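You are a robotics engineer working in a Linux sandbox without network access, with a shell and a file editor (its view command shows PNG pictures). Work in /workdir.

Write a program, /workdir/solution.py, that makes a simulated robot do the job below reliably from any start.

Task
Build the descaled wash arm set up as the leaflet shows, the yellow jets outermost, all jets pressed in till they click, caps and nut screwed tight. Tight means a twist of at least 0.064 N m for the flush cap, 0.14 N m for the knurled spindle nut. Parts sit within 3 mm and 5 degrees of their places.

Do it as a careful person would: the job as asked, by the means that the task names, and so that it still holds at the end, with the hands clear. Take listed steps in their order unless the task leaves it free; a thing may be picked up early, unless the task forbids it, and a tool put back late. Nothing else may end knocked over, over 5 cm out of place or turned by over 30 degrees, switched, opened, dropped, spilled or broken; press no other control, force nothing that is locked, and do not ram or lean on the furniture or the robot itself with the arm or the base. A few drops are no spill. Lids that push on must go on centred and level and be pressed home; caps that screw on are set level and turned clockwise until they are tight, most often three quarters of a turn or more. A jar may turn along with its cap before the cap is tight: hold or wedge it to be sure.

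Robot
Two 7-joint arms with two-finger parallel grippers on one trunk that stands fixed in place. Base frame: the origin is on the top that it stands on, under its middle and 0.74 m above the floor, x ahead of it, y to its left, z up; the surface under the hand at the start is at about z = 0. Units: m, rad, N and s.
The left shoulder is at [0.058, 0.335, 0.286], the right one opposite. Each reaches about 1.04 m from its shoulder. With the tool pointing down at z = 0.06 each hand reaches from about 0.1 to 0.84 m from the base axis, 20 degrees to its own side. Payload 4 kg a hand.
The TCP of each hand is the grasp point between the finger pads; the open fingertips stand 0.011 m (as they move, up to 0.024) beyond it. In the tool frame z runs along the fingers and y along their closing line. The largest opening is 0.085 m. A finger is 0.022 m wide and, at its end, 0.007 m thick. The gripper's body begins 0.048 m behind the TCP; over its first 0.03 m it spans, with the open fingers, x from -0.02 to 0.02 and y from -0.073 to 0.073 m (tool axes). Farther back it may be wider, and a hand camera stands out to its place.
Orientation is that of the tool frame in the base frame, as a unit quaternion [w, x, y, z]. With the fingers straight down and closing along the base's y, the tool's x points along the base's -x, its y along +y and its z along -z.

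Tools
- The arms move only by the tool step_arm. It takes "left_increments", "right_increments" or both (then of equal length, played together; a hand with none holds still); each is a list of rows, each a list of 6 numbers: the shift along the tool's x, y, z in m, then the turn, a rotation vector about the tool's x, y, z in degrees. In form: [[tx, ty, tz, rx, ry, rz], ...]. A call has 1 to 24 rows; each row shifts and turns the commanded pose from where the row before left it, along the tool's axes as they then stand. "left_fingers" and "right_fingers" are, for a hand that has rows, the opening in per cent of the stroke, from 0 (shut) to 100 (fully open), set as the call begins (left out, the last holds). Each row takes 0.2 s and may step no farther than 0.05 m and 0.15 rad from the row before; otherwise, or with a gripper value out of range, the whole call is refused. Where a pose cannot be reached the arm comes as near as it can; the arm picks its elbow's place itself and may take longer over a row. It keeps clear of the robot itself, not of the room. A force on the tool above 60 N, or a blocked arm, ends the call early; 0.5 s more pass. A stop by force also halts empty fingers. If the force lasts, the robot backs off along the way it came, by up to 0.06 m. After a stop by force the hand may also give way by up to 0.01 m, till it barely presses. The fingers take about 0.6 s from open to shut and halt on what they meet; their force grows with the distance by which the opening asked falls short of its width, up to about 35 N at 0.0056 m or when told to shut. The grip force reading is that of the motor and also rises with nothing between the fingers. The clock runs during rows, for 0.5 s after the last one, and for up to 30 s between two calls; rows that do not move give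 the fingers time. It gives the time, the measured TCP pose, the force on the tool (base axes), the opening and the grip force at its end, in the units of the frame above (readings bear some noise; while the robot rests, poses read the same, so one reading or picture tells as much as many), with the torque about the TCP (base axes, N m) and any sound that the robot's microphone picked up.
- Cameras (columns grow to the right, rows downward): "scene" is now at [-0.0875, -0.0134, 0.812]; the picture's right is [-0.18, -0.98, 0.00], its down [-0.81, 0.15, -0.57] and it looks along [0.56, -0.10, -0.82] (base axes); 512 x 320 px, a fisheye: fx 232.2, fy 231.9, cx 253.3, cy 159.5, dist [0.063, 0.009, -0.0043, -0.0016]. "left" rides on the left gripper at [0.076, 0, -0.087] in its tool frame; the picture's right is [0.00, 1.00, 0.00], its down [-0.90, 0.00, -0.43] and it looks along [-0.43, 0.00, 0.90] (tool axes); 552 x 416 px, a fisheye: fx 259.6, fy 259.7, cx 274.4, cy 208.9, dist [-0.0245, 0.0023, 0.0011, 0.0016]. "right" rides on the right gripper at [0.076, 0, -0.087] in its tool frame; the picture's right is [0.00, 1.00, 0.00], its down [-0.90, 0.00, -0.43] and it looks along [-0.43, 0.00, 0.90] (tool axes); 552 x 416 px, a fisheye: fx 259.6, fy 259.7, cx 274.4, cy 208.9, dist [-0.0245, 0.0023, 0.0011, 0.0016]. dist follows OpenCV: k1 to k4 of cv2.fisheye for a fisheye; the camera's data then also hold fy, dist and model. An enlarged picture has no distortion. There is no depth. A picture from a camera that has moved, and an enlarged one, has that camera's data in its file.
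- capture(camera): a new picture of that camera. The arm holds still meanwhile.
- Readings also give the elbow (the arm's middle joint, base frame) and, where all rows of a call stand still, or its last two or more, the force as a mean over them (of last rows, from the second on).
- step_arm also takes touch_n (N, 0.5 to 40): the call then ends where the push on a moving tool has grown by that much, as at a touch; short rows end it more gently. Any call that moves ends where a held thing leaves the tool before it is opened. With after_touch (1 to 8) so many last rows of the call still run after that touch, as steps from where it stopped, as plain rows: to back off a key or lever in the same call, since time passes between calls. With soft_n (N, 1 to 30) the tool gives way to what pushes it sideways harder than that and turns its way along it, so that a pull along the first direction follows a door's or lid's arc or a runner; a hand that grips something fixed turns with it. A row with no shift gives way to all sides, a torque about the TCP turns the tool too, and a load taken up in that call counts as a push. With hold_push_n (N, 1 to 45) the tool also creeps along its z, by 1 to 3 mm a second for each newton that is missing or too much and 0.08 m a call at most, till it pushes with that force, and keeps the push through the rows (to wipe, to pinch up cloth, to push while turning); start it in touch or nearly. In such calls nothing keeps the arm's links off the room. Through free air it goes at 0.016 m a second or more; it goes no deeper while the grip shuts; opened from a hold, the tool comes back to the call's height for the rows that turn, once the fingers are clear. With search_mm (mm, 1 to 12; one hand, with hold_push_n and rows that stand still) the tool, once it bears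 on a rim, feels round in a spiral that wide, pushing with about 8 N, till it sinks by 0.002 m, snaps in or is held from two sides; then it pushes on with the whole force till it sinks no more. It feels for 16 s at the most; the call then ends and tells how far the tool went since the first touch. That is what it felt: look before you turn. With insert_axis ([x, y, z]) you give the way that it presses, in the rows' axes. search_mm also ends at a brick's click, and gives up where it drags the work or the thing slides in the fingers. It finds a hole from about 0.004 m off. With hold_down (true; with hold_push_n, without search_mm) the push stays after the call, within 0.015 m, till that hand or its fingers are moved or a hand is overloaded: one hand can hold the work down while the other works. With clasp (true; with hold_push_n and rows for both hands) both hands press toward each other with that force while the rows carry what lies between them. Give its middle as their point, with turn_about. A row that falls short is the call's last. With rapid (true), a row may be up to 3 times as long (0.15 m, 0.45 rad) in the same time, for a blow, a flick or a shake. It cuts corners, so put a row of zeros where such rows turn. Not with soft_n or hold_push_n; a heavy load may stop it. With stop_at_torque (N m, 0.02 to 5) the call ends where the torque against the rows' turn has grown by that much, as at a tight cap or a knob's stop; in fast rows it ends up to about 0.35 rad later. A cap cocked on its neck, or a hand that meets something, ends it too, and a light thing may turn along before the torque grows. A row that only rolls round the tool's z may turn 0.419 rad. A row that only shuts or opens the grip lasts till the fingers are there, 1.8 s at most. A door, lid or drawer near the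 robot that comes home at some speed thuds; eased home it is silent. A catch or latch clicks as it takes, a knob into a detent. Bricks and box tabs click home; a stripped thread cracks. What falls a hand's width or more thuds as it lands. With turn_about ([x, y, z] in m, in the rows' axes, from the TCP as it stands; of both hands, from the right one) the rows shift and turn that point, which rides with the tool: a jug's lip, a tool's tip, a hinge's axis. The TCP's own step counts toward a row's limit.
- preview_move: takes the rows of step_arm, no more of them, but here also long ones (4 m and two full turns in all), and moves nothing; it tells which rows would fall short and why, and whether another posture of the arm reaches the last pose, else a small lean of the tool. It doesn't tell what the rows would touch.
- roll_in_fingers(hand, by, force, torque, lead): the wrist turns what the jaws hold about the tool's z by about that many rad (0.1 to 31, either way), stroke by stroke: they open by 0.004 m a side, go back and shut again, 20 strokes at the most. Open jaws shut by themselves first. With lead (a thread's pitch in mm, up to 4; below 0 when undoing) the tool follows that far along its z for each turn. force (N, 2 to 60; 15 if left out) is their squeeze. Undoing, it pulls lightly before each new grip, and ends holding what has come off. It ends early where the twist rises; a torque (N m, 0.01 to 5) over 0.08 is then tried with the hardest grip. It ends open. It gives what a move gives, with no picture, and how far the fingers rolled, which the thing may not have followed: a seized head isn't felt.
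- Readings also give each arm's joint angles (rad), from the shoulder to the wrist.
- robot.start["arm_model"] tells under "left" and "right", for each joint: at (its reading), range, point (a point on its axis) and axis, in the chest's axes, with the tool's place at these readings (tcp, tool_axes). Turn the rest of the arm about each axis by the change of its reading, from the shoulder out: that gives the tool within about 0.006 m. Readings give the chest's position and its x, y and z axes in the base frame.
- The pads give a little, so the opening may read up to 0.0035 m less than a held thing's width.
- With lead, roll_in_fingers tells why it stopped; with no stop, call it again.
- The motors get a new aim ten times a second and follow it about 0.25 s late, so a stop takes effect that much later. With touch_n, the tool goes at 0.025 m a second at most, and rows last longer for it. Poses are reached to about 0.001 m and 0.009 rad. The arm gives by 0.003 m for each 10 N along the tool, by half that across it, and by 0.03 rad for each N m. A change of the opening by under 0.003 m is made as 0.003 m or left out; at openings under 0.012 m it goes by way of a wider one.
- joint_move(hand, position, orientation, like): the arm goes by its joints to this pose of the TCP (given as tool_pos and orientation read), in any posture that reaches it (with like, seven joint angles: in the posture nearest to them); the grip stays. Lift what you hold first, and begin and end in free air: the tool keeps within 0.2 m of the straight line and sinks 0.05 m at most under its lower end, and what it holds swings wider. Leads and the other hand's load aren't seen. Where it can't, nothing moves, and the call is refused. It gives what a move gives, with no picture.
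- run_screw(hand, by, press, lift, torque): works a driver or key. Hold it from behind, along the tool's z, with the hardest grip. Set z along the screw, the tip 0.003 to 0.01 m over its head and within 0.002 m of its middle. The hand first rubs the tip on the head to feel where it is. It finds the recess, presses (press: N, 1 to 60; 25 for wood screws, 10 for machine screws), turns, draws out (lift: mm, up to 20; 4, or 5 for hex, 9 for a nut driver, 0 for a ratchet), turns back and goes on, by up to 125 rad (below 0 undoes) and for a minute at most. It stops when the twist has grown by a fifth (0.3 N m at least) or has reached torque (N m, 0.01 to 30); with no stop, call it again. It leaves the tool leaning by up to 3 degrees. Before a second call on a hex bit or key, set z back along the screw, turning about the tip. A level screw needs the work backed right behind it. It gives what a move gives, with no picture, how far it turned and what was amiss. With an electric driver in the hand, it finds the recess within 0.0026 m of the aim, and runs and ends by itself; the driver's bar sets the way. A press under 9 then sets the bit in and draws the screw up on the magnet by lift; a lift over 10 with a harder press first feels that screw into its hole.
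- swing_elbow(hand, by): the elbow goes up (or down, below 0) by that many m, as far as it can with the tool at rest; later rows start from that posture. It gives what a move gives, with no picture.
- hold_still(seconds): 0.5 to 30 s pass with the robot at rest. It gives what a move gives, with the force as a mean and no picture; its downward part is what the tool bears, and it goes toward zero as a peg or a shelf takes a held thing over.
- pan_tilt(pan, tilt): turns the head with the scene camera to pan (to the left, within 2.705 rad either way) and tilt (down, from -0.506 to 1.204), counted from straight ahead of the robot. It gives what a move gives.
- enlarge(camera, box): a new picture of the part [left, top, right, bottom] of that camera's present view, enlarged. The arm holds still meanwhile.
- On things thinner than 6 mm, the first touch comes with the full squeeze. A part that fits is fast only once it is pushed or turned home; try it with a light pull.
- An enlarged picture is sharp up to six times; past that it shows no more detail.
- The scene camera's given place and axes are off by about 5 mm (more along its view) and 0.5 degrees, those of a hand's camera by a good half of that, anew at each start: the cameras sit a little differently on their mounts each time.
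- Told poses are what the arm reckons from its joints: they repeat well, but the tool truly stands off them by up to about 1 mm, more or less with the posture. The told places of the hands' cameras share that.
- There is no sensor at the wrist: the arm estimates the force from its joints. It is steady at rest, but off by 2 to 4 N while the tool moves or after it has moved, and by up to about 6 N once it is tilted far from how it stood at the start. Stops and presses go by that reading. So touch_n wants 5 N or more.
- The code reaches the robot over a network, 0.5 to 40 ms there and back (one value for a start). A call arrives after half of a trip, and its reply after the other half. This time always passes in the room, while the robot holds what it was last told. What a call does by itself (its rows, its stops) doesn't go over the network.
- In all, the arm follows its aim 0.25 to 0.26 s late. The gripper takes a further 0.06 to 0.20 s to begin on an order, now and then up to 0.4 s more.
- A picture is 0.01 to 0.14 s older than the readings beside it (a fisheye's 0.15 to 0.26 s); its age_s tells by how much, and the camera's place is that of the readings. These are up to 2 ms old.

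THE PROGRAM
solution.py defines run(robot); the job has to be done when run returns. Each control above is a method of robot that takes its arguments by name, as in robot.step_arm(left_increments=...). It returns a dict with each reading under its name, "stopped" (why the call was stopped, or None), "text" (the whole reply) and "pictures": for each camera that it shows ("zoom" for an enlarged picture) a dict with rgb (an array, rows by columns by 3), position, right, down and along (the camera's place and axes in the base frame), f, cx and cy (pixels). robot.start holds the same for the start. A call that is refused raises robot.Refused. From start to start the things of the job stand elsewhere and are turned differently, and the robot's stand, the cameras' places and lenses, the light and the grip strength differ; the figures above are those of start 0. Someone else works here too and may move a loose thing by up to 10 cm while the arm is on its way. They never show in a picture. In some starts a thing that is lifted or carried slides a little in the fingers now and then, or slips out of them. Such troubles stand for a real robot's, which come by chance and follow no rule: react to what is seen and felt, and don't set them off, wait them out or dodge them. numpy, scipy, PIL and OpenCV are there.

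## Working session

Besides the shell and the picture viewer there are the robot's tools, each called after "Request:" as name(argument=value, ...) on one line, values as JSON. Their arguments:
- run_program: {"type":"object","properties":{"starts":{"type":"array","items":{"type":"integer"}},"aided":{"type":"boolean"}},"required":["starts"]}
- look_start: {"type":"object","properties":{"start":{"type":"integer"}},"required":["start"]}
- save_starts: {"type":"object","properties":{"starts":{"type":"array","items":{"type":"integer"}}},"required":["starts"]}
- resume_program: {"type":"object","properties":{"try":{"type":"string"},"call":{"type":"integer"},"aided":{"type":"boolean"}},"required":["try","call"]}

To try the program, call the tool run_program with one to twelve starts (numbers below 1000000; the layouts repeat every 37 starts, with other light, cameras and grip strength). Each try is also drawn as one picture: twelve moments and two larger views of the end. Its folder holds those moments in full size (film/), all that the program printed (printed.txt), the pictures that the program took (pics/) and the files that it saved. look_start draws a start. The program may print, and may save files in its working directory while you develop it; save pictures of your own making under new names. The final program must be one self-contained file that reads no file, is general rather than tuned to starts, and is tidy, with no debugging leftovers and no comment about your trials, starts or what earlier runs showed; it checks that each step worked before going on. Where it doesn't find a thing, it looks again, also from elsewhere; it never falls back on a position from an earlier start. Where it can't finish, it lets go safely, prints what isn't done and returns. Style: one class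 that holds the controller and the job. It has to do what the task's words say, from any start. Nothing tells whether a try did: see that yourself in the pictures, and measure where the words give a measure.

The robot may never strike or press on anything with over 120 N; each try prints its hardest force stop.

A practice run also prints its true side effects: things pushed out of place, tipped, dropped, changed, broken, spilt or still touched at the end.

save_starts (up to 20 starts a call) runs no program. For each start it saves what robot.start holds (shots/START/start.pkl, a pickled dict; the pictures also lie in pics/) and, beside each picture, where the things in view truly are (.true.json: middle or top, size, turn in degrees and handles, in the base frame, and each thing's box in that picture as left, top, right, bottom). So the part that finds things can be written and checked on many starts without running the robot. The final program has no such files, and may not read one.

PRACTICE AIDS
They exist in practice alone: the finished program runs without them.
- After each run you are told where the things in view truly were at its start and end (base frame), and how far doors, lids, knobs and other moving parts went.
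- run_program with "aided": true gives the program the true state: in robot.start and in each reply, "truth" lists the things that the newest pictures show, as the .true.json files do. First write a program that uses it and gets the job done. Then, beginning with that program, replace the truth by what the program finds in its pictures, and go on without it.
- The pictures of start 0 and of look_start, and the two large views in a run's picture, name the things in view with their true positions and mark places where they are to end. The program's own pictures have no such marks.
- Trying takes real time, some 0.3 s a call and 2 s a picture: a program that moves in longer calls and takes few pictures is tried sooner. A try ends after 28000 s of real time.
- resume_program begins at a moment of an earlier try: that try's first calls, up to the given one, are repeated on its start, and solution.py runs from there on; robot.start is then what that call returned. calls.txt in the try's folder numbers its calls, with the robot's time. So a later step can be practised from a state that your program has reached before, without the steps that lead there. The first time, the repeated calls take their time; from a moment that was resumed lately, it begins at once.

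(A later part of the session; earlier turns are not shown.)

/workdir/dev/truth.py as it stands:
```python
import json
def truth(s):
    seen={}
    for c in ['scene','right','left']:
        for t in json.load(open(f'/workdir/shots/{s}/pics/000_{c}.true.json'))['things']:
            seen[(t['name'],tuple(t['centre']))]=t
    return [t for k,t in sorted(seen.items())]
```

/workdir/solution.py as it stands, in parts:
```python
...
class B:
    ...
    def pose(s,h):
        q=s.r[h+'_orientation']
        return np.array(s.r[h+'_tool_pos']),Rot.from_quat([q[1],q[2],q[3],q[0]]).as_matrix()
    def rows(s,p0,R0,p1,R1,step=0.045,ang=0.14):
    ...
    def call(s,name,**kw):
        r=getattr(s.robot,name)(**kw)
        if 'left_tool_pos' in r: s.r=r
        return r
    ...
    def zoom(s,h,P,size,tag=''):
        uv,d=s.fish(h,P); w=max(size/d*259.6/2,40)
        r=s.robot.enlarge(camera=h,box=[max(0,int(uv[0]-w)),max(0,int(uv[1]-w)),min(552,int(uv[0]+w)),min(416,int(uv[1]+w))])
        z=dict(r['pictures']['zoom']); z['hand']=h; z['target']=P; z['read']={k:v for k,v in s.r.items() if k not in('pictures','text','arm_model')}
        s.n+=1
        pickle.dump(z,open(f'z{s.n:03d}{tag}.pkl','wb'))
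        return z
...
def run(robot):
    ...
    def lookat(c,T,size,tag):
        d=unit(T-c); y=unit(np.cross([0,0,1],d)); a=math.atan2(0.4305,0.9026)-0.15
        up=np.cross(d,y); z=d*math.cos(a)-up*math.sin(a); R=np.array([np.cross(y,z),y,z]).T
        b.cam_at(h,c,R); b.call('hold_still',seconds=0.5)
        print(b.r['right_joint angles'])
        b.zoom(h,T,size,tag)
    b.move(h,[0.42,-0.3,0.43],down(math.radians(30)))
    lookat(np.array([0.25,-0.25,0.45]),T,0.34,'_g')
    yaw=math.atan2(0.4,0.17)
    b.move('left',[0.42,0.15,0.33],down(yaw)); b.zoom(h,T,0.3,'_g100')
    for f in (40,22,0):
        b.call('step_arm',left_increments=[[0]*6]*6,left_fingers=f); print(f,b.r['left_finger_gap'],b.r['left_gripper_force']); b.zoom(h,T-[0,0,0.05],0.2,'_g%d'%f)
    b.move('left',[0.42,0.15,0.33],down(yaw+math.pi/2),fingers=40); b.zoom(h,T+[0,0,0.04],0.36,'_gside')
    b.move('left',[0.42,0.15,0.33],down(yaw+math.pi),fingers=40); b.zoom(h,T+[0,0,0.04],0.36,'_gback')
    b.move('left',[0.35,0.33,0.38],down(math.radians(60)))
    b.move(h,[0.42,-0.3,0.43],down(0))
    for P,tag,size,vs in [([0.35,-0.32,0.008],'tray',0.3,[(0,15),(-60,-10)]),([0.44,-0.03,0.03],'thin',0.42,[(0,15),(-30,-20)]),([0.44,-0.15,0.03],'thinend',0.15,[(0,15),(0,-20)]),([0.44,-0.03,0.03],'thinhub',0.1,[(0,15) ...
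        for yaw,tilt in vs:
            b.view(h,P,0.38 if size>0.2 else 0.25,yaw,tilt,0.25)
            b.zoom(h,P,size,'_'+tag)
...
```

View /tmp/v.png

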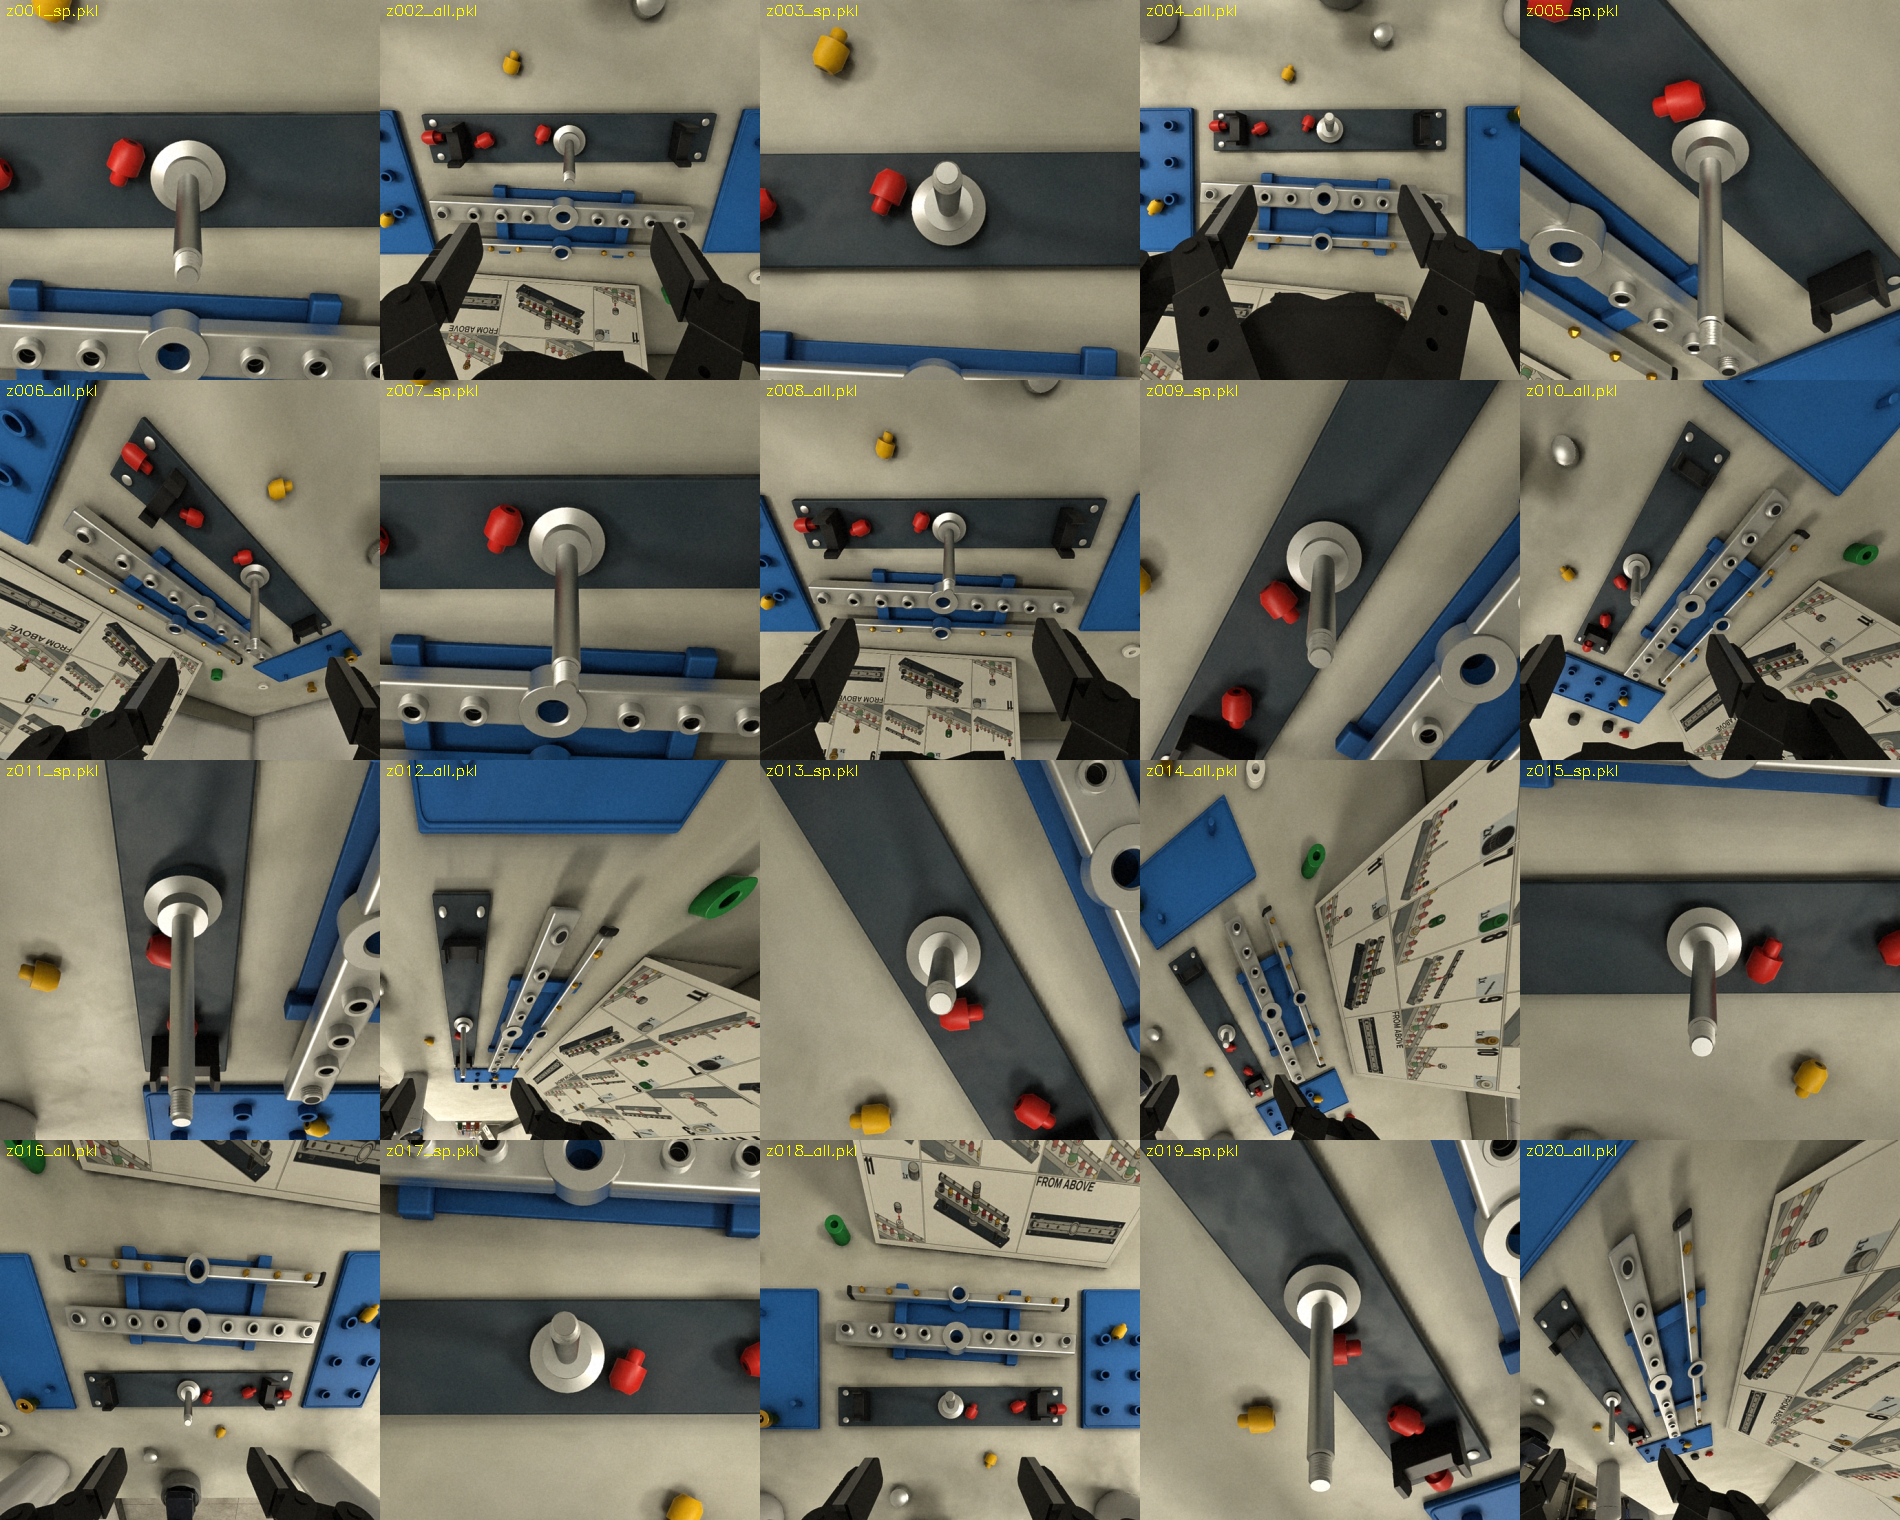

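```bash
mkdir -p /workdir/src && cd /workdir/src && cat > 00_head.py <<'E'
"""Builds the wash arm set on its spindle, in the order of the leaflet.

Lengths are in mm and poses are 4 x 4 matrices in the base frame. A part's frame has its origin in
the middle of its foot and z along its axis; a wash arm's y runs along its bar. The plate's frame
stands on the table under the spindle, with y along the plate and x toward the leaflet.
"""
import itertools
import math
from types import SimpleNamespace as Record

import cv2
import numpy as np
from scipy.optimize import least_squares
from scipy.sparse.csgraph import dijkstra
from scipy.spatial.transform import Rotation

HANDS = ('left', 'right')
EX, EY, UP = np.eye(3)
FULL_OPENING = 85.0
FAR = 60.0  # gaps are not told apart beyond this

# Round parts. profile: (radius, height) from the foot to the top; band: the heights that the pads
# may hold; lowest: how far down the pads may reach when the part is set on its place.
JET = dict(profile=[(3.7, 0), (5, 1.3), (5, 9), (9.5, 9), (9.5, 21), (6, 26)], band=(10, 21), lowest=2.0,
           bore=0, symmetric=False)
SHAPES = {
    'washer': Record(profile=[(15.5, 0), (16, 0.5), (16, 7.5), (15.5, 8)], band=(0.5, 7.5), lowest=1.3,
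                     bore=6.4, symmetric=True, count=2),
    'spacer': Record(profile=[(15.5, 0), (16, 0.5), (16, 23.5), (15.5, 24)], band=(6, 23.5), lowest=4.0,
                     bore=6.4, symmetric=True, count=1),
    'bush': Record(profile=[(9, 0), (9.7, 0.7), (9.7, 18), (15, 18), (15, 26.5), (14.5, 27)], band=(18, 26.5),
                   lowest=19.0, bore=6.4, symmetric=False, count=2),
    'cap': Record(profile=[(14, 0), (14, 16), (12, 18)], band=(3, 16), lowest=3.0, bore=0, symmetric=False, count=2),
    'nut': Record(profile=[(16, 0), (16, 18.5), (12, 22)], band=(3, 18.5), lowest=3.0, bore=0, symmetric=False,
                  count=1),
    'red jet': Record(count=4, **JET),
    'yellow jet': Record(count=2, **JET),
}
for _shape in SHAPES.values():
    _shape.radius, _shape.height = np.max(_shape.profile, axis=0)

# Wash arms: half length, half width and height of the bar, radius and height of the hub, and the
# studs (ports or nozzles) with their places along the bar, radius and top.
BARS = {
    'wide arm': Record(reach=200, side=18, deck=20, radius=23, height=23, studs=(52, 92, 132, 178), stud=9.5,
                       stud_top=30),
    'thin arm': Record(reach=187, side=7, deck=15, radius=17, height=24, studs=(70, 115, 160), stud=5,
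                       stud_top=21),
}
SPINDLE_TOP, SHOULDER_TOP = 151.0, 30.0
LEFT_WALL, BACK_WALL, TABLE_EDGE = 595.0, 520.0, -300.0  # in the plate's frame


def unit(vector):
    vector = np.asarray(vector, float)
    return vector / np.maximum(np.linalg.norm(vector, axis=-1, keepdims=True), 1e-12)


def frame(origin=(0, 0, 0), axes=np.eye(3)):
    """Pose(s) from origin(s) and rotation(s)."""
    origin, axes = np.asarray(origin, float), np.asarray(axes, float)
    pose = np.zeros(np.broadcast_shapes(origin.shape[:-1], axes.shape[:-2]) + (4, 4))
    pose[..., :3, :3], pose[..., :3, 3], pose[..., 3, 3] = axes, origin, 1
    return pose


def turned(axis, degrees):
    """Pose(s) turned about an axis through the origin."""
    return frame(axes=Rotation.from_rotvec(np.multiply.outer(degrees, axis), degrees=True).as_matrix())


def raised(pose, height):
    return frame(np.multiply.outer(height, UP)) @ pose


def carry(pose, points):
    """Points given in a frame, in that frame's parent."""
    return np.asarray(points, float) @ np.swapaxes(pose[..., :3, :3], -1, -2) + (
        pose[:3, 3] if pose.ndim == 2 else pose[..., None, :3, 3])


def along(origin, axis):
    """Frame with z on the axis and x as far up as it can be."""
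    axis = unit(axis)
    side = unit(np.cross(axis, UP if abs(axis[2]) < 0.9999 else EX))
    return frame(origin, np.column_stack([np.cross(side, axis), side, axis]))


def angle_between(first, second):
    return np.degrees(np.arccos(np.clip(np.sum(unit(first) * unit(second), axis=-1), -1, 1)))


def block(pose, x, y, z, rounding=0.0):
    """Solid that spans the given (from, to) ranges in a frame, with rounded upright edges."""
    spans = np.sort([x, y, z]).astype(float)
    centre, half = carry(pose, spans.mean(axis=1)), np.ptp(spans, axis=1) / 2
    extent = np.abs(pose[:3, :3]) @ half
    return Record(centre=centre, axes=pose[:3, :3], half=half - (rounding, rounding, 0), rounding=rounding,
                  low=centre - extent, high=centre + extent)


def post(pose, x, y, radius, z):
    return block(pose, (x - radius, x + radius), (y - radius, y + radius), z, radius)


def solid_distance(solid, points):
    x, y, z = (np.abs((points - solid.centre) @ solid.axes) - solid.half).T
    flat = np.hypot(np.maximum(x, 0), np.maximum(y, 0)) + np.minimum(np.maximum(x, y), 0) - solid.rounding
    return np.hypot(np.maximum(flat, 0), np.maximum(z, 0)) + np.minimum(np.maximum(flat, z), 0)


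def sphere_gaps(centres, radii, solids, far=FAR):
    """Gap from each sphere to the nearest solid."""
    points, radii = centres.reshape(-1, 3), np.broadcast_to(radii, centres.shape[:-1]).ravel()
    gaps = np.full(len(points), far)
    if len(points):
        low, high = points.T - (radii + far), points.T + (radii + far)
        least, most = low.min(axis=1), high.max(axis=1)
        for solid in solids:
            if (least < solid.high).all() and (most > solid.low).all():
                near = np.flatnonzero(low[2] < solid.high[2])
                for k in (1, 0):
                    near = near[(low[k, near] < solid.high[k]) & (high[k, near] > solid.low[k])]
                gaps[near] = np.minimum(gaps[near], solid_distance(solid, points[near]) - radii[near])
    return gaps.reshape(centres.shape[:-1])


def segment_distance(points, start, end):
    run, offset = end - start, points - start
    share = np.clip(np.sum(offset * run, axis=-1) / np.maximum(np.sum(run * run, axis=-1), 1e-9), 0, 1)
    return np.linalg.norm(offset - share[..., None] * run, axis=-1)


def fingertip(opening):
    """How far the fingertips stand beyond the TCP."""
    return math.sqrt(57.05 ** 2 - (opening / 2 - 5) ** 2) - 32.3


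def hand_spheres(opening):
    """The fingers and the rest of the hand as spheres (x, y, z, radius) in the tool frame."""
    tip, face = fingertip(opening), opening / 2
    finger = [(x, face + 3.5, tip - z, 3.5) for x in (-7.5, -2.5, 2.5, 7.5) for z in (3.5, 9, 15, 22, 30)]
    finger += [(x, face + y, tip - 0.5, 0.5) for x in (-10.5, 0, 10.5) for y in (0.5, 6.5)]
    finger += [(0, face + 6.5, tip - z, 7) for z in (13, 21, 29)]
    finger += [(x, face + 12, tip - 7, 1) for x in (-6, 6)]
    side = [(x, y, z, 9) for x in (-12.5, 0, 12.5) for y, z in np.linspace((14, -75), (face + 8, tip - 44), 5)]
    side += [(0, y, z, 15) for y, z in np.linspace((face + 18, tip - 50), (51, -80), 3)]
    side += [(0, 34, -84, 17), (0, 14, -62, 16), (0, 26, -68, 16), (0, 14, -85, 22)]
    side += [(-47, 8, -91, 13), (-47, 8, -110, 13), (-30, 8, -91, 13), (62, 30, -152, 22), (24, 14, -112, 14),
             (-24, 14, -112, 14), (0, 27, -112, 14)]
    middle = [(0, 0, -62, 16), (28, 0, -112, 14), (80, 0, -98, 26), (55, 0, -118, 20), (62, 0, -152, 22),
              (0, 0, -140, 44), (0, 0, -175, 50), (0, 0, -215, 52), (0, 0, -260, 54), (0, 0, -309, 62)]
    mirror = (1, -1, 1, 1)
    return np.vstack([finger, np.multiply(finger, mirror)]), np.vstack([side, np.multiply(side, mirror), middle])


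class Trouble(Exception):
    """A step did not work."""


E
cat > 10_kin.py <<'E'
class WashArmJob:
    def __init__(self, robot):
        self.robot, self.state = robot, robot.start
        self.random = np.random.default_rng(0)
        self.arms = {hand: self.arm_geometry(hand) for hand in HANDS}
        self.plate = None
        self.stand = [block(np.eye(4), (-3000, 3000), (-3000, 3000), (-100, 0)),
                      post(np.eye(4), 0, 0, 50, (0, 70)), block(np.eye(4), (-130, 45), (-45, 45), (0, 760)),
                      block(np.eye(4), (-200, 20), (-110, 110), (720, 950))]
        self.stand += [post(np.eye(4), *arm.base[:2], 50, (0, 200)) for arm in self.arms.values()]
        self.room, self.fixtures, self.parts = [], [], []
        self.held = None

    # ---- Readings and kinematics

    def call(self, name, **arguments):
        reply = getattr(self.robot, name)(**arguments)
        if 'left_tool_pos' in reply:
            self.state = reply
        return reply

    def tool(self, hand):
        w, x, y, z = self.state[hand + '_orientation']
        return frame(np.multiply(self.state[hand + '_tool_pos'], 1000), Rotation.from_quat([x, y, z, w]).as_matrix())

    def joints(self, hand):
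        return np.array(self.state[hand + '_joint angles'])

    def opening(self, hand):
        return min(self.state[hand + '_finger_gap'] * 1000, FULL_OPENING)

    def force(self, hand):
        return np.array(self.state[hand + '_ft_force'])

    def arm_geometry(self, hand):
        """The arm with all joints at zero, where it stands straight up."""
        model = self.state['arm_model'][hand]
        points = 1000 * (np.vstack([model['point'], model['tcp']]) + self.state['chest position'])
        axes = unit(model['axis'])
        for k, angle in enumerate(model['at']):
            back = Rotation.from_rotvec(-angle * axes[k])
            points[k + 1:] = points[k] + back.apply(points[k + 1:] - points[k])
            axes[k:] = back.apply(axes[k:])
        return Record(base=points[0], links=np.diff(points, axis=0), signs=np.round(axes.sum(axis=1)),
                      limits=np.array(model['range']), shoulder=np.append(points[0, :2], points[1, 2]),
                      lengths=np.diff(points[[1, 3, 5, 7], 2]))

    def chain(self, hand, postures):
        """Tool poses, joint places and joint axes for rows of joint angles."""
        arm, count = self.arms[hand], len(postures)
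        x, y, z = np.tile(np.eye(3)[:, None], (1, count, 1))
        place, places, axes = np.tile(arm.base, (count, 1)), [], []
        for k, link in enumerate(arm.links):
            angle = arm.signs[k] * postures[:, k, None]
            cos, sin = np.cos(angle), np.sin(angle)
            places.append(place)
            axes.append(arm.signs[k] * (y if k % 2 else z))
            if k % 2:
                z, x = cos * z + sin * x, cos * x - sin * z
            else:
                x, y = cos * x + sin * y, cos * y - sin * x
            place = place + x * link[0] + y * link[1] + z * link[2]
        return frame(place, np.stack([-x, -y, z], axis=-1)), np.stack(places, axis=1), np.stack(axes, axis=1)

    def follow(self, hand, postures, goals, rounds=4):
        """The least joint motion to nearby tool poses, and whether it gets there."""
        for _ in range(rounds):
            poses, places, axes = self.chain(hand, postures)
            jacobian = np.concatenate([np.cross(axes, poses[:, None, :3, 3] - places) / 300, axes], axis=2)
            error = np.hstack([(goals[..., :3, 3] - poses[:, :3, 3]) / 300,
                               np.cross(poses[:, :3, :3], goals[..., :3, :3], axis=-2).sum(axis=2) / 2])
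            normal = jacobian.transpose(0, 2, 1) @ jacobian + 1e-4 * np.eye(6)
            step = (jacobian @ np.linalg.solve(normal, error[..., None]))[..., 0]
            postures = postures + step / np.maximum(np.abs(step).max(axis=1, keepdims=True) / 0.4, 1)
        return postures, np.abs(error).max(axis=1) < 5e-3

    def rough_postures(self, hand, poses):
        """Joint angles all round the elbow's circle, for an arm without offsets, with each one's pose number."""
        arm = self.arms[hand]
        upper, fore, last = arm.lengths
        swivels = np.radians(np.arange(-105, 106, 15))
        line = poses[:, :3, 3] - last * poses[:, :3, 2] - arm.shoulder
        span = np.linalg.norm(line, axis=1)
        index = np.repeat(np.flatnonzero((span > 245) & (span < upper + fore - 4)), len(swivels))
        swivel, line, span = np.resize(swivels, len(index))[:, None], line[index], span[index, None]
        ahead = line / span
        above = unit(UP - ahead * ahead[:, 2:])
        inner = (upper ** 2 - fore ** 2 + span ** 2) / (2 * span)
        elbow = ahead * inner + np.sqrt(upper ** 2 - inner ** 2) * (
            above * np.cos(swivel) + np.cross(ahead, above) * np.sin(swivel))
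        first, second = unit(elbow), unit(line - elbow)
        hinge = unit(np.cross(first, second))
        shoulder = np.stack([np.cross(hinge, first), hinge, first], axis=2)
        wrist = np.stack([np.cross(hinge, second), hinge, second], axis=1) @ (poses[index, :3, :3] * (-1, -1, 1))

        def euler(turns):
            return [np.arctan2(turns[:, 1, 2], turns[:, 0, 2]), np.arccos(np.clip(turns[:, 2, 2], -1, 1)),
                    np.arctan2(turns[:, 2, 1], -turns[:, 2, 0])]
        angles = np.column_stack(euler(shoulder) + [np.radians(angle_between(first, second))] + euler(wrist))
        angles = np.vstack([angles, angles * (1, -1, 1, 1, 1, 1, 1) + (np.pi, 0, np.pi, 0, 0, 0, 0)])
        return (angles * arm.signs + np.pi) % (2 * np.pi) - np.pi, np.tile(index, 2)

    def slack(self, hand, postures):
        limits = self.arms[hand].limits
        return np.minimum(postures - limits[:, 0], limits[:, 1] - postures)

E
cat > 20_world.py <<'E'
    # ---- What is in the way

    def set_plate(self, plate):
        """The plate with its spindle and cradles, and the walls of the corner that it is bolted in."""
        self.plate = plate
        self.room = [block(plate, (-2000, 2000), (LEFT_WALL, 2000), (0, 2000)),
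                     block(plate, (BACK_WALL, 2000), (-2000, 2000), (0, 2000)),
                     block(plate, (-35, 35), (-200, 200), (0, 10)), post(plate, 0, 0, 22, (0, 19)),
                     post(plate, 0, 0, 14, (0, SHOULDER_TOP)), post(plate, 0, 0, 6, (0, SPINDLE_TOP))]
        for x, y in itertools.product((-1, 1), repeat=2):
            self.room += [block(plate, (0, 26.5 * x), (142 * y, 158 * y), (0, 38)),
                          block(plate, (19 * x, 26.5 * x), (142 * y, 158 * y), (0, 57)),
                          post(plate, 24 * x, 185 * y, 5, (0, 12))]

    @staticmethod
    def part_solids(kind, pose):
        if kind in BARS:
            bar = BARS[kind]
            studs = [post(pose, 0, sign * y, bar.stud, (0, bar.stud_top)) for y in bar.studs for sign in (-1, 1)]
            return studs + [block(pose, (-bar.side, bar.side), (-bar.reach, bar.reach), (0, bar.deck)),
                            post(pose, 0, 0, bar.radius, (0, bar.height))]
        profile = SHAPES[kind].profile
        return [post(pose, 0, 0, radius, (low, high)) for (radius, low), (upper, high) in zip(profile, profile[1:])
                if radius >= upper and high - low > 1]

    @staticmethod
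    def part_spheres(kind):
        if kind in BARS:
            bar = BARS[kind]
            return np.array([(0, y, 12, bar.side + 6) for y in np.linspace(8 - bar.reach, bar.reach - 8, 27)]
                            + [(0, 0, 12, bar.radius + 3)])
        shape = SHAPES[kind]
        return np.array([(0, 0, shape.height / 2, math.hypot(shape.radius, shape.height / 2))])

    def solids(self, *but):
        """Everything known to stand on or around the table, but for the given parts and the held one."""
        but += (self.held.part,) if self.held else ()
        return self.stand + self.room + self.fixtures + [
            solid for part in self.parts if not any(part is other for other in but)
            for solid in self.part_solids(part.kind, part.pose)]

    def hand_gaps(self, poses, opening, solids):
        """Clearance of the fingers and of the rest of the hand."""
        return [sphere_gaps(carry(poses, spheres[:, :3]), spheres[:, 3], solids, far).min(axis=1)
                for spheres, far in zip(hand_spheres(opening), (6.0, 25.0))]

    def other_arm(self, hand):
        """The other arm as capsules (start, end, radius)."""
        other = HANDS[hand == 'left']
        pose, places, _ = (value[0] for value in self.chain(other, self.joints(other)[None]))
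        return [(places[0], places[1], 60), (places[1], places[3], 60), (places[3], places[5], 58),
                (places[5], carry(pose, (0, 0, -150)), 60), (*carry(pose, [(20, 0, -130), (0, 0, -40)]), 88)]

    def arm_gaps(self, hand, postures, solids, load=None, parked=True):
        """Clearance of the arm's links, and of its hand and load from the arms. parked: the other arm makes way."""
        poses, places, _ = self.chain(hand, postures)
        shares = np.linspace(0, 1, 6)[:, None]
        links = np.concatenate([places[:, None, a] + shares * (places[:, None, b] - places[:, None, a])
                                for a, b in ((1, 3), (3, 5))], axis=1)[:, 2:]
        radii = np.array([58, 58, 58, 66, 66, 58, 54, 52, 52, 60])
        gaps = sphere_gaps(links, radii, [solid for solid in solids if solid.high[2] > 100 or solid.low[2] < -50])
        spheres = np.array([(0, 0, 0, 40), (0, 40, -55, 42), (0, -40, -55, 42), (0, 0, -110, 60), (75, 0, -105, 35),
                            (50, 0, -152, 52), (0, 0, -200, 52), (0, 0, -260, 52)])
        spheres = spheres if load is None else np.vstack([spheres, load])
        centres = carry(poses, spheres[:, :3])
        gaps = [gaps] + [segment_distance(centres, places[:, None, a], places[:, None, b]) - spheres[:, 3] - 62
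                         for a, b in ((0, 1), (1, 3))]
        centres, radii = np.concatenate([links, centres], axis=1), np.append(radii, spheres[:, 3])
        for start, end, radius in self.other_arm(hand)[:1 if parked else None]:
            gaps.append(segment_distance(centres, start, end) - radii - radius - 10)
        return np.hstack(gaps).min(axis=1)

    def load_spheres(self, hand):
        if self.held is None or self.held.hand != hand:
            return None
        spheres = self.part_spheres(self.held.part.kind)
        return np.column_stack([carry(np.linalg.inv(self.held.grip), spheres[:, :3]), spheres[:, 3]])

    def travel_gaps(self, hand, postures, solids):
        """Clearance of the whole arm as it is, load included."""
        load = self.load_spheres(hand)
        fingers, body = hand_spheres(self.opening(hand))
        spheres = np.vstack([fingers[::3], body] + ([] if load is None else [load]))
        poses = self.chain(hand, postures)[0]
        gaps = sphere_gaps(carry(poses, spheres[:, :3]), spheres[:, 3], solids, 35.0).min(axis=1)
        if load is not None:
            gaps = np.minimum(gaps, carry(np.linalg.inv(self.plate), poses[:, :3, 3])[:, 0] - TABLE_EDGE - 20)
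        return np.minimum(gaps, self.arm_gaps(hand, postures, solids, load, parked=False))

    def posture_costs(self, hand, postures, solids):
        """How awkward postures are; infinite where they can't be used."""
        slack, gaps = self.slack(hand, postures), self.arm_gaps(hand, postures, solids)
        costs = 10 * np.sum(np.maximum((0.5, 0.3, 0.5, 0.25, 0.5, 0.25, 0.5) - slack, 0) ** 2, axis=1)
        costs += 2 * np.maximum(1 - gaps / 50, 0) ** 2 + 3 * np.maximum(0.45 - np.abs(postures[:, 5]), 0)
        costs += 0.3 * np.maximum(np.abs(postures[:, 1]) - 0.8, 0)
        return np.where((slack.min(axis=1) > 0.07) & (gaps > 0), costs, np.inf)

    def postures_for(self, hand, poses, costs, solids, rise=0.0, most=120):
        """Good postures for tool poses from which the tool can go straight up by rise, as arrays of pose
        numbers, joint angles at the top and costs."""
        postures, index = self.rough_postures(hand, poses)
        usable = self.slack(hand, postures).min(axis=1) > 0
        postures, index = postures[usable], index[usable]
        rough = self.posture_costs(hand, postures, solids) + costs[index]
        order = np.argsort(rough)[:np.isfinite(rough).sum()]
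        kinds = index[order] * 4 + 2 * (postures[order, 1] > 0) + (postures[order, 2] > 0)
        order = order[np.sort(np.unique(kinds, return_index=True)[1])][:most]
        postures, index = postures[order], index[order]
        worst, rise = np.zeros(len(index)), np.broadcast_to(rise, len(poses))[index]
        for share in np.linspace(0, 1, 1 + math.ceil(rise.max(initial=0) / 45)):
            postures, reached = self.follow(hand, postures, raised(poses[index], share * rise))
            worst = np.maximum(worst, np.where(reached, self.posture_costs(hand, postures, solids), np.inf))
        good = np.isfinite(worst)
        return index[good], postures[good], (worst + costs[index])[good]

    @staticmethod
    def joint_distance(first, second):
        return np.linalg.norm((first - second) * (1, 1.3, 0.8, 1, 0.6, 0.7, 0.3), axis=-1)

E
cat > 30_move.py <<'E'
    # ---- Moving

    def leg_postures(self, start, end):
        levers = (600, 700, 500, 600, 330, 350, 200 if self.held and self.held.part.kind in BARS else 90)
        return np.linspace(start, end, 3 + int(np.linalg.norm((end - start) * levers) / 14))

    def route(self, hand, goal):
        """Postures that lead to the goal along straight joint moves, clear of everything."""
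        start, solids = self.joints(hand), self.solids()
        ends = np.array([start, goal])
        end_gaps, end_poses = self.travel_gaps(hand, ends, solids), self.chain(hand, ends)[0]

        def free(postures, margin):
            tips = self.chain(hand, postures)[0][:, :3, 3]
            relief = end_gaps - 4 + 0.15 * np.linalg.norm(tips[:, None] - end_poses[:, :3, 3], axis=2)
            return self.travel_gaps(hand, postures, solids) > np.minimum(margin, relief.min(axis=1))

        for margin, count, spread in ((28, 0, 0), (28, 40, 0.15), (20, 120, 0.4), (12, 300, 0.8), (6, 500, 1.3)):
            shares = np.append([0, 0, 1, 1], self.random.uniform(-0.05, 1.05, count))[:, None]
            nodes = start + shares * (goal - start)
            nodes[4:] += self.random.normal(0, spread, (count, 7))
            poses = self.chain(hand, nodes)[0]
            poses[:, 2, 3] = np.maximum(poses[:, 2, 3], end_poses[:, 2, 3].min()) + np.append(
                [50, 120, 50, 120], self.random.uniform(0, 150 + 200 * spread, count))
            for _ in range(2):
                nodes = self.follow(hand, nodes, poses)[0]
            nodes = nodes[self.slack(hand, nodes).min(axis=1) > 0.1]
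            nodes = np.vstack([ends, nodes[free(nodes, margin + 3)]])
            heights = self.chain(hand, nodes)[0][:, 2, 3]
            costs = self.joint_distance(nodes[:, None], nodes) + 0.3 + (0.004 if self.held else 0) * heights
            checked = set()
            while len(checked) < 60 + count:
                before = dijkstra(costs, indices=0, return_predecessors=True)[1]
                if before[1] < 0:
                    break
                path = [1]
                while path[0]:
                    path.insert(0, before[path[0]])
                for a, b in zip(path, path[1:]):
                    if (a, b) not in checked:
                        checked.add((a, b))
                        leg = self.leg_postures(nodes[a], nodes[b])
                        if not (free(leg[::4], margin).all() and free(leg, margin).all()):
                            costs[a, b] = costs[b, a] = np.inf
                            break
                else:
                    return [posture for a, b in zip(path, path[1:])
                            for posture in self.split_leg(hand, nodes[a], nodes[b])]
        return None

    def split_leg(self, hand, start, end):
        """Cuts a joint move into pieces along which the tool stays near the straight line."""
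        tips = self.chain(hand, np.linspace(start, end, 15))[0][:, :3, 3]
        if segment_distance(tips, tips[0], tips[-1]).max() < 120 and tips[:, 2].min() > tips[[0, -1], 2].min() - 25:
            return [end]
        middle = (start + end) / 2
        return self.split_leg(hand, start, middle) + self.split_leg(hand, middle, end)

    def travel(self, hand, goal):
        """Takes the arm to a posture through free air."""
        self.make_way(hand, goal)
        for _ in range(3):
            path = self.route(hand, goal)
            if path is None:
                break
            if all(self.joint_leg(hand, posture) for posture in path):
                return
        raise Trouble(f'the {hand} arm finds no way')

    def joint_leg(self, hand, posture):
        pose = self.chain(hand, posture[None])[0][0]
        x, y, z, w = Rotation.from_matrix(pose[:3, :3]).as_quat().tolist()
        try:
            reply = self.call('joint_move', hand=hand, position=(pose[:3, 3] / 1000).tolist(),
                              orientation=[w, x, y, z], like=posture.tolist())
        except self.robot.Refused as refusal:
            self.log('refused', refusal)
            return False
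        return not reply['stopped'] and np.abs(self.joints(hand) - posture).max() < 0.35

    def make_way(self, hand, goal):
        """Parks the other arm if it is near the way to a posture."""
        leg = np.linspace(self.joints(hand), goal, 12)
        poses, places, _ = self.chain(hand, leg)
        points = np.concatenate([places[:, 3:], poses[:, None, :3, 3]], axis=1)
        other = HANDS[hand == 'left']
        if self.parked != other and any((segment_distance(points, start, end) < radius + 280).any()
                                        for start, end, radius in self.other_arm(hand)[2:]):
            self.park(other)
        if self.parked == hand:
            self.parked = None

    def park(self, hand):
        """Takes an arm up and away from the work."""
        now, solids = self.joints(hand), self.solids()
        goals = np.array([(swing, lean, twist, 1.3, 0, 1.6, roll) for swing in np.arange(-2.7, 2.8, 0.3)
                          for lean in (-0.3, 0, 0.3) for twist in np.arange(-2.4, 2.5, 0.4)
                          for roll in [np.clip(now[6], -2.5, 2.5)]])
        poses, places, _ = self.chain(hand, goals)
        rivals = [self.arms[HANDS[hand == 'left']].base, self.plate[:3, 3]]
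        distance = sum(np.minimum(np.linalg.norm((points - rival)[:, :2], axis=1), 750)
                       for points in (poses[:, :3, 3], places[:, 3]) for rival in rivals)
        costs = 0.3 * self.joint_distance(goals, now) - distance / 150
        costs[self.travel_gaps(hand, goals, solids) < 34] = np.inf
        costs += self.posture_costs(hand, goals, solids)
        for goal in goals[np.argsort(costs)[:3]]:
            path = self.route(hand, goal)
            if path and all(self.joint_leg(hand, posture) for posture in path):
                self.parked = hand
                return

    def glide(self, hand, goal, stride=20.0, opening=None, **options):
        """Moves the tool straight to a pose, stride mm a row; gives the reason if the move is stopped."""
        start = self.tool(hand)
        shift = goal[:3, 3] - start[:3, 3]
        turn = Rotation.from_matrix(start[:3, :3].T @ goal[:3, :3]).as_rotvec(degrees=True)
        count = max(1, math.ceil(max(np.linalg.norm(shift) / stride, np.linalg.norm(turn) / min(stride, 6))))
        rows = [np.append(shift @ (start @ turned(turn, k / count))[:3, :3] / 1000, turn) / count for k in range(count)]
        for k in range(0, count, 24):
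            stopped = self.step(hand, rows[k:k + 24], opening, **options)['stopped']
            if stopped:
                return stopped
        return None

    def step(self, hand, rows, opening=None, **options):
        if opening is not None:
            options[hand + '_fingers'] = float(np.clip(100 * opening / FULL_OPENING, 0, 100))
        return self.call('step_arm', **{hand + '_increments': np.asarray(rows, float).tolist()}, **options)

    def set_fingers(self, hand, opening):
        return self.step(hand, np.zeros((3, 6)), opening)

    def settle(self, hand, goal):
        """Moves the tool to a pose in free air and takes out what is left of the error."""
        for _ in range(3):
            error = np.linalg.inv(self.tool(hand)) @ goal
            if np.linalg.norm(error[:3, 3]) < 0.35 and Rotation.from_matrix(error[:3, :3]).magnitude() < 0.006:
                return
            if self.glide(hand, goal):
                raise Trouble(f'the {hand} hand was stopped')
        if np.linalg.norm(self.tool(hand)[:3, 3] - goal[:3, 3]) > 2:
            raise Trouble(f'the {hand} hand falls short')

E
cat > 50_plan.py <<'E'
    # ---- Choosing grips. A hold is the tool's pose in the part's frame.

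    @staticmethod
    def side_hold(shape, slant, spin, floor, seated):
        """Hold across a round part from its +x side, the tool slanted from the part's axis by that many degrees, as
        deep as the floor allows. spin: the part's pose; seated: the pads must stay clear of the part's seat."""
        tip = fingertip(2 * shape.radius)
        axes = (turned(EY, slant) @ turned(EY, 180))[:3, :3]
        offsets = np.array([(x, 0, tip - depth) for x in np.arange(-9, 9.1, 1.5) for depth in np.arange(-2, 14, 0.5)])
        holds = frame(np.mean(shape.band) * UP - offsets @ axes.T, axes)
        heights = np.linspace(*shape.band, 12)
        line = carry(np.linalg.inv(holds), np.outer(heights, UP))
        inside = np.minimum(11 - np.abs(line[..., 0]), tip - line[..., 2])
        scores = np.clip(inside / 3, 0, 1).mean(axis=1) + 0.01 * np.minimum(inside, 8).mean(axis=1)
        corners = carry(holds, [(x, y * (shape.radius + 7), tip) for x in (-11, 11) for y in (-1, 1)])
        scores[carry(spin, corners)[..., 2].min(axis=1) < floor] = -1
        if seated:
            scores[corners[..., 2].min(axis=1) < shape.lowest] = -1
            seat = carry(np.linalg.inv(holds), (0, 0, shape.band[0] - 1))[:, 0]
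            if shape.radius < 10:
                scores[np.minimum(11 - np.abs(seat[:, 0]), tip - seat[:, 2]) > -1] = -1
        best = np.argmax(scores)
        return holds[best], scores[best]

    @staticmethod
    def foot_level(kind, pose):
        """Height of a round part's lowest point."""
        radii, heights = np.transpose(SHAPES[kind].profile)
        return pose[2, 3] + np.min(heights * pose[2, 2] - radii * math.sqrt(max(1 - pose[2, 2] ** 2, 0)))

    @staticmethod
    def spins(kind, pose):
        """The frames that stand for one and the same pose of a part."""
        if kind in BARS:
            return pose @ turned(UP, [0, 180])
        return along(pose[:3, 3], pose[:3, 2]) @ turned(UP, np.arange(0, 360, 15) if abs(pose[2, 2]) > 0.7 else [0])

    def grips(self, kind, pose, slants, seated):
        """Ways to take a part: records of the part's frame, the hold, the width held and a cost. Those with the same
        style can be set down alike."""
        grips, flips = [], turned(UP, [0, 180])
        if kind in BARS:
            bar = BARS[kind]
            for spin, slant, flip in itertools.product(self.spins(kind, pose), slants, range(2)):
                axes = (turned(EX, -slant) @ turned(UP, 90) @ turned(EY, 180))[:3, :3]
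                corner = (0, bar.radius + 9, 2.0)
                hold = frame(corner - axes @ (0, 0, fingertip(2 * bar.side)) + 11 * math.sin(math.radians(slant)) * UP,
                             axes)
                grips.append(Record(spin=spin, hold=hold @ flips[flip], width=2 * bar.side, cost=slant / 100,
                                    style=(slant, flip)))
            return grips
        shape, floor, upright = SHAPES[kind], self.foot_level(kind, pose), abs(pose[2, 2]) > 0.995
        for slant, shy in itertools.product(slants, (1.3, 4.5)):
            found = None
            for spin in self.spins(kind, pose):
                if found is None or not upright:
                    found = self.side_hold(shape, slant, spin, floor + shy, seated)
                hold, score = found
                lean = angle_between((spin @ hold)[:3, 2], -UP)
                if score > 0.3 and lean < 65:
                    cost = 3 * (1.1 - score) + (lean / 60) ** 2 + 3 * abs(spin[2, 1]) + 0.1 * shy
                    grips += [Record(spin=spin, hold=hold @ flips[flip], width=2 * shape.radius, cost=cost,
                                     style=(slant, flip)) for flip in range(2)]
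        return grips

    def end_grips(self, kind, pose):
        """Ways to take a lying part by its two ends."""
        shape, spin, grips = SHAPES[kind], along(pose[:3, 3], pose[:3, 2]), []
        for lean, flip in itertools.product((-30, -15, 0, 15, 30), (0, 180)):
            axes = (turned(UP, lean) @ turned(EY, -90) @ turned(UP, 90 + flip))[:3, :3]
            hold = frame(shape.height / 2 * UP - axes[:, 2] * (fingertip(shape.height) - 5 + abs(lean) / 10), axes)
            grips.append(Record(spin=spin, hold=hold, width=shape.height, cost=2.0, style=('ends', lean, flip)))
        return grips

    def reaches(self, hands, poses, widths, costs, solids, top):
        """Ways to bring the open hand straight down on tool poses from the height top, as records."""
        poses, widths, costs = np.array(poses), np.array(widths), np.array(costs, float)
        openings, extra = np.zeros(len(poses)), np.full(len(poses), np.inf)
        rises = np.maximum(top - poses[:, 2, 3], 30)
        for width in np.unique(widths):
            chosen = np.flatnonzero(widths == width)
            fingers, body = self.hand_gaps(poses[chosen], width, solids)
            chosen = chosen[(fingers > 0.3) & (body > 0)]
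            for play, penalty in ((16, 0), (10, 0.4), (5, 1.5)):
                left, least = chosen[np.isinf(extra[chosen])], FAR
                for share in (0, 0.06, 0.15, 0.3, 0.5, 0.75, 1):
                    fingers, body = self.hand_gaps(raised(poses[left], share * rises[left]), width + play, solids)
                    clear = (fingers > 0.8) & (body > 0)
                    left, least = left[clear], np.minimum(least, body)[clear]
                openings[left], extra[left] = width + play, penalty + 1.5 * np.maximum(1 - least / 15, 0) ** 2
        usable, ways = np.flatnonzero(np.isfinite(extra)), []
        for hand in hands if len(usable) else ():
            found = self.postures_for(hand, poses[usable], (costs + extra)[usable], solids, rises[usable], most=400)
            ways += [Record(hand=hand, number=k, pose=poses[k], opening=openings[k], rise=rises[k], posture=posture,
                            cost=cost) for k, posture, cost in zip(usable[found[0]], *found[1:])]
        return sorted(ways, key=lambda way: way.cost)

    def pick_ways(self, part, grips, solids, hands=HANDS):
        if not grips:
            return []
        poses = [grip.spin @ grip.hold for grip in grips]
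        ways = self.reaches(hands, poses, [grip.width for grip in grips], [grip.cost for grip in grips], solids,
                            poses[0][2, 3] + 70)
        for way in ways:
            way.grip = grips[way.number]
        return ways

    def put_ways(self, hands, kind, goals, grips, solids, top):
        """Ways to set a part down at one of the goal poses, for each of the holds."""
        options = [(spin, grip) for goal in goals for spin in self.spins(kind, goal) for grip in grips]
        options = [(spin, grip) for spin, grip in options if (spin @ grip.hold)[2, 2] < -0.4]
        if not options:
            return []
        poses = np.array([spin @ grip.hold for spin, grip in options])
        ways = self.reaches(hands, poses, [grip.width for _, grip in options],
                            (angle_between(poses[:, :3, 2], -UP) / 60) ** 2, solids,
                            top + poses[:, 2, 3] - goals[0][2, 3])
        for way in ways:
            way.spin, way.grip = options[way.number]
        return ways

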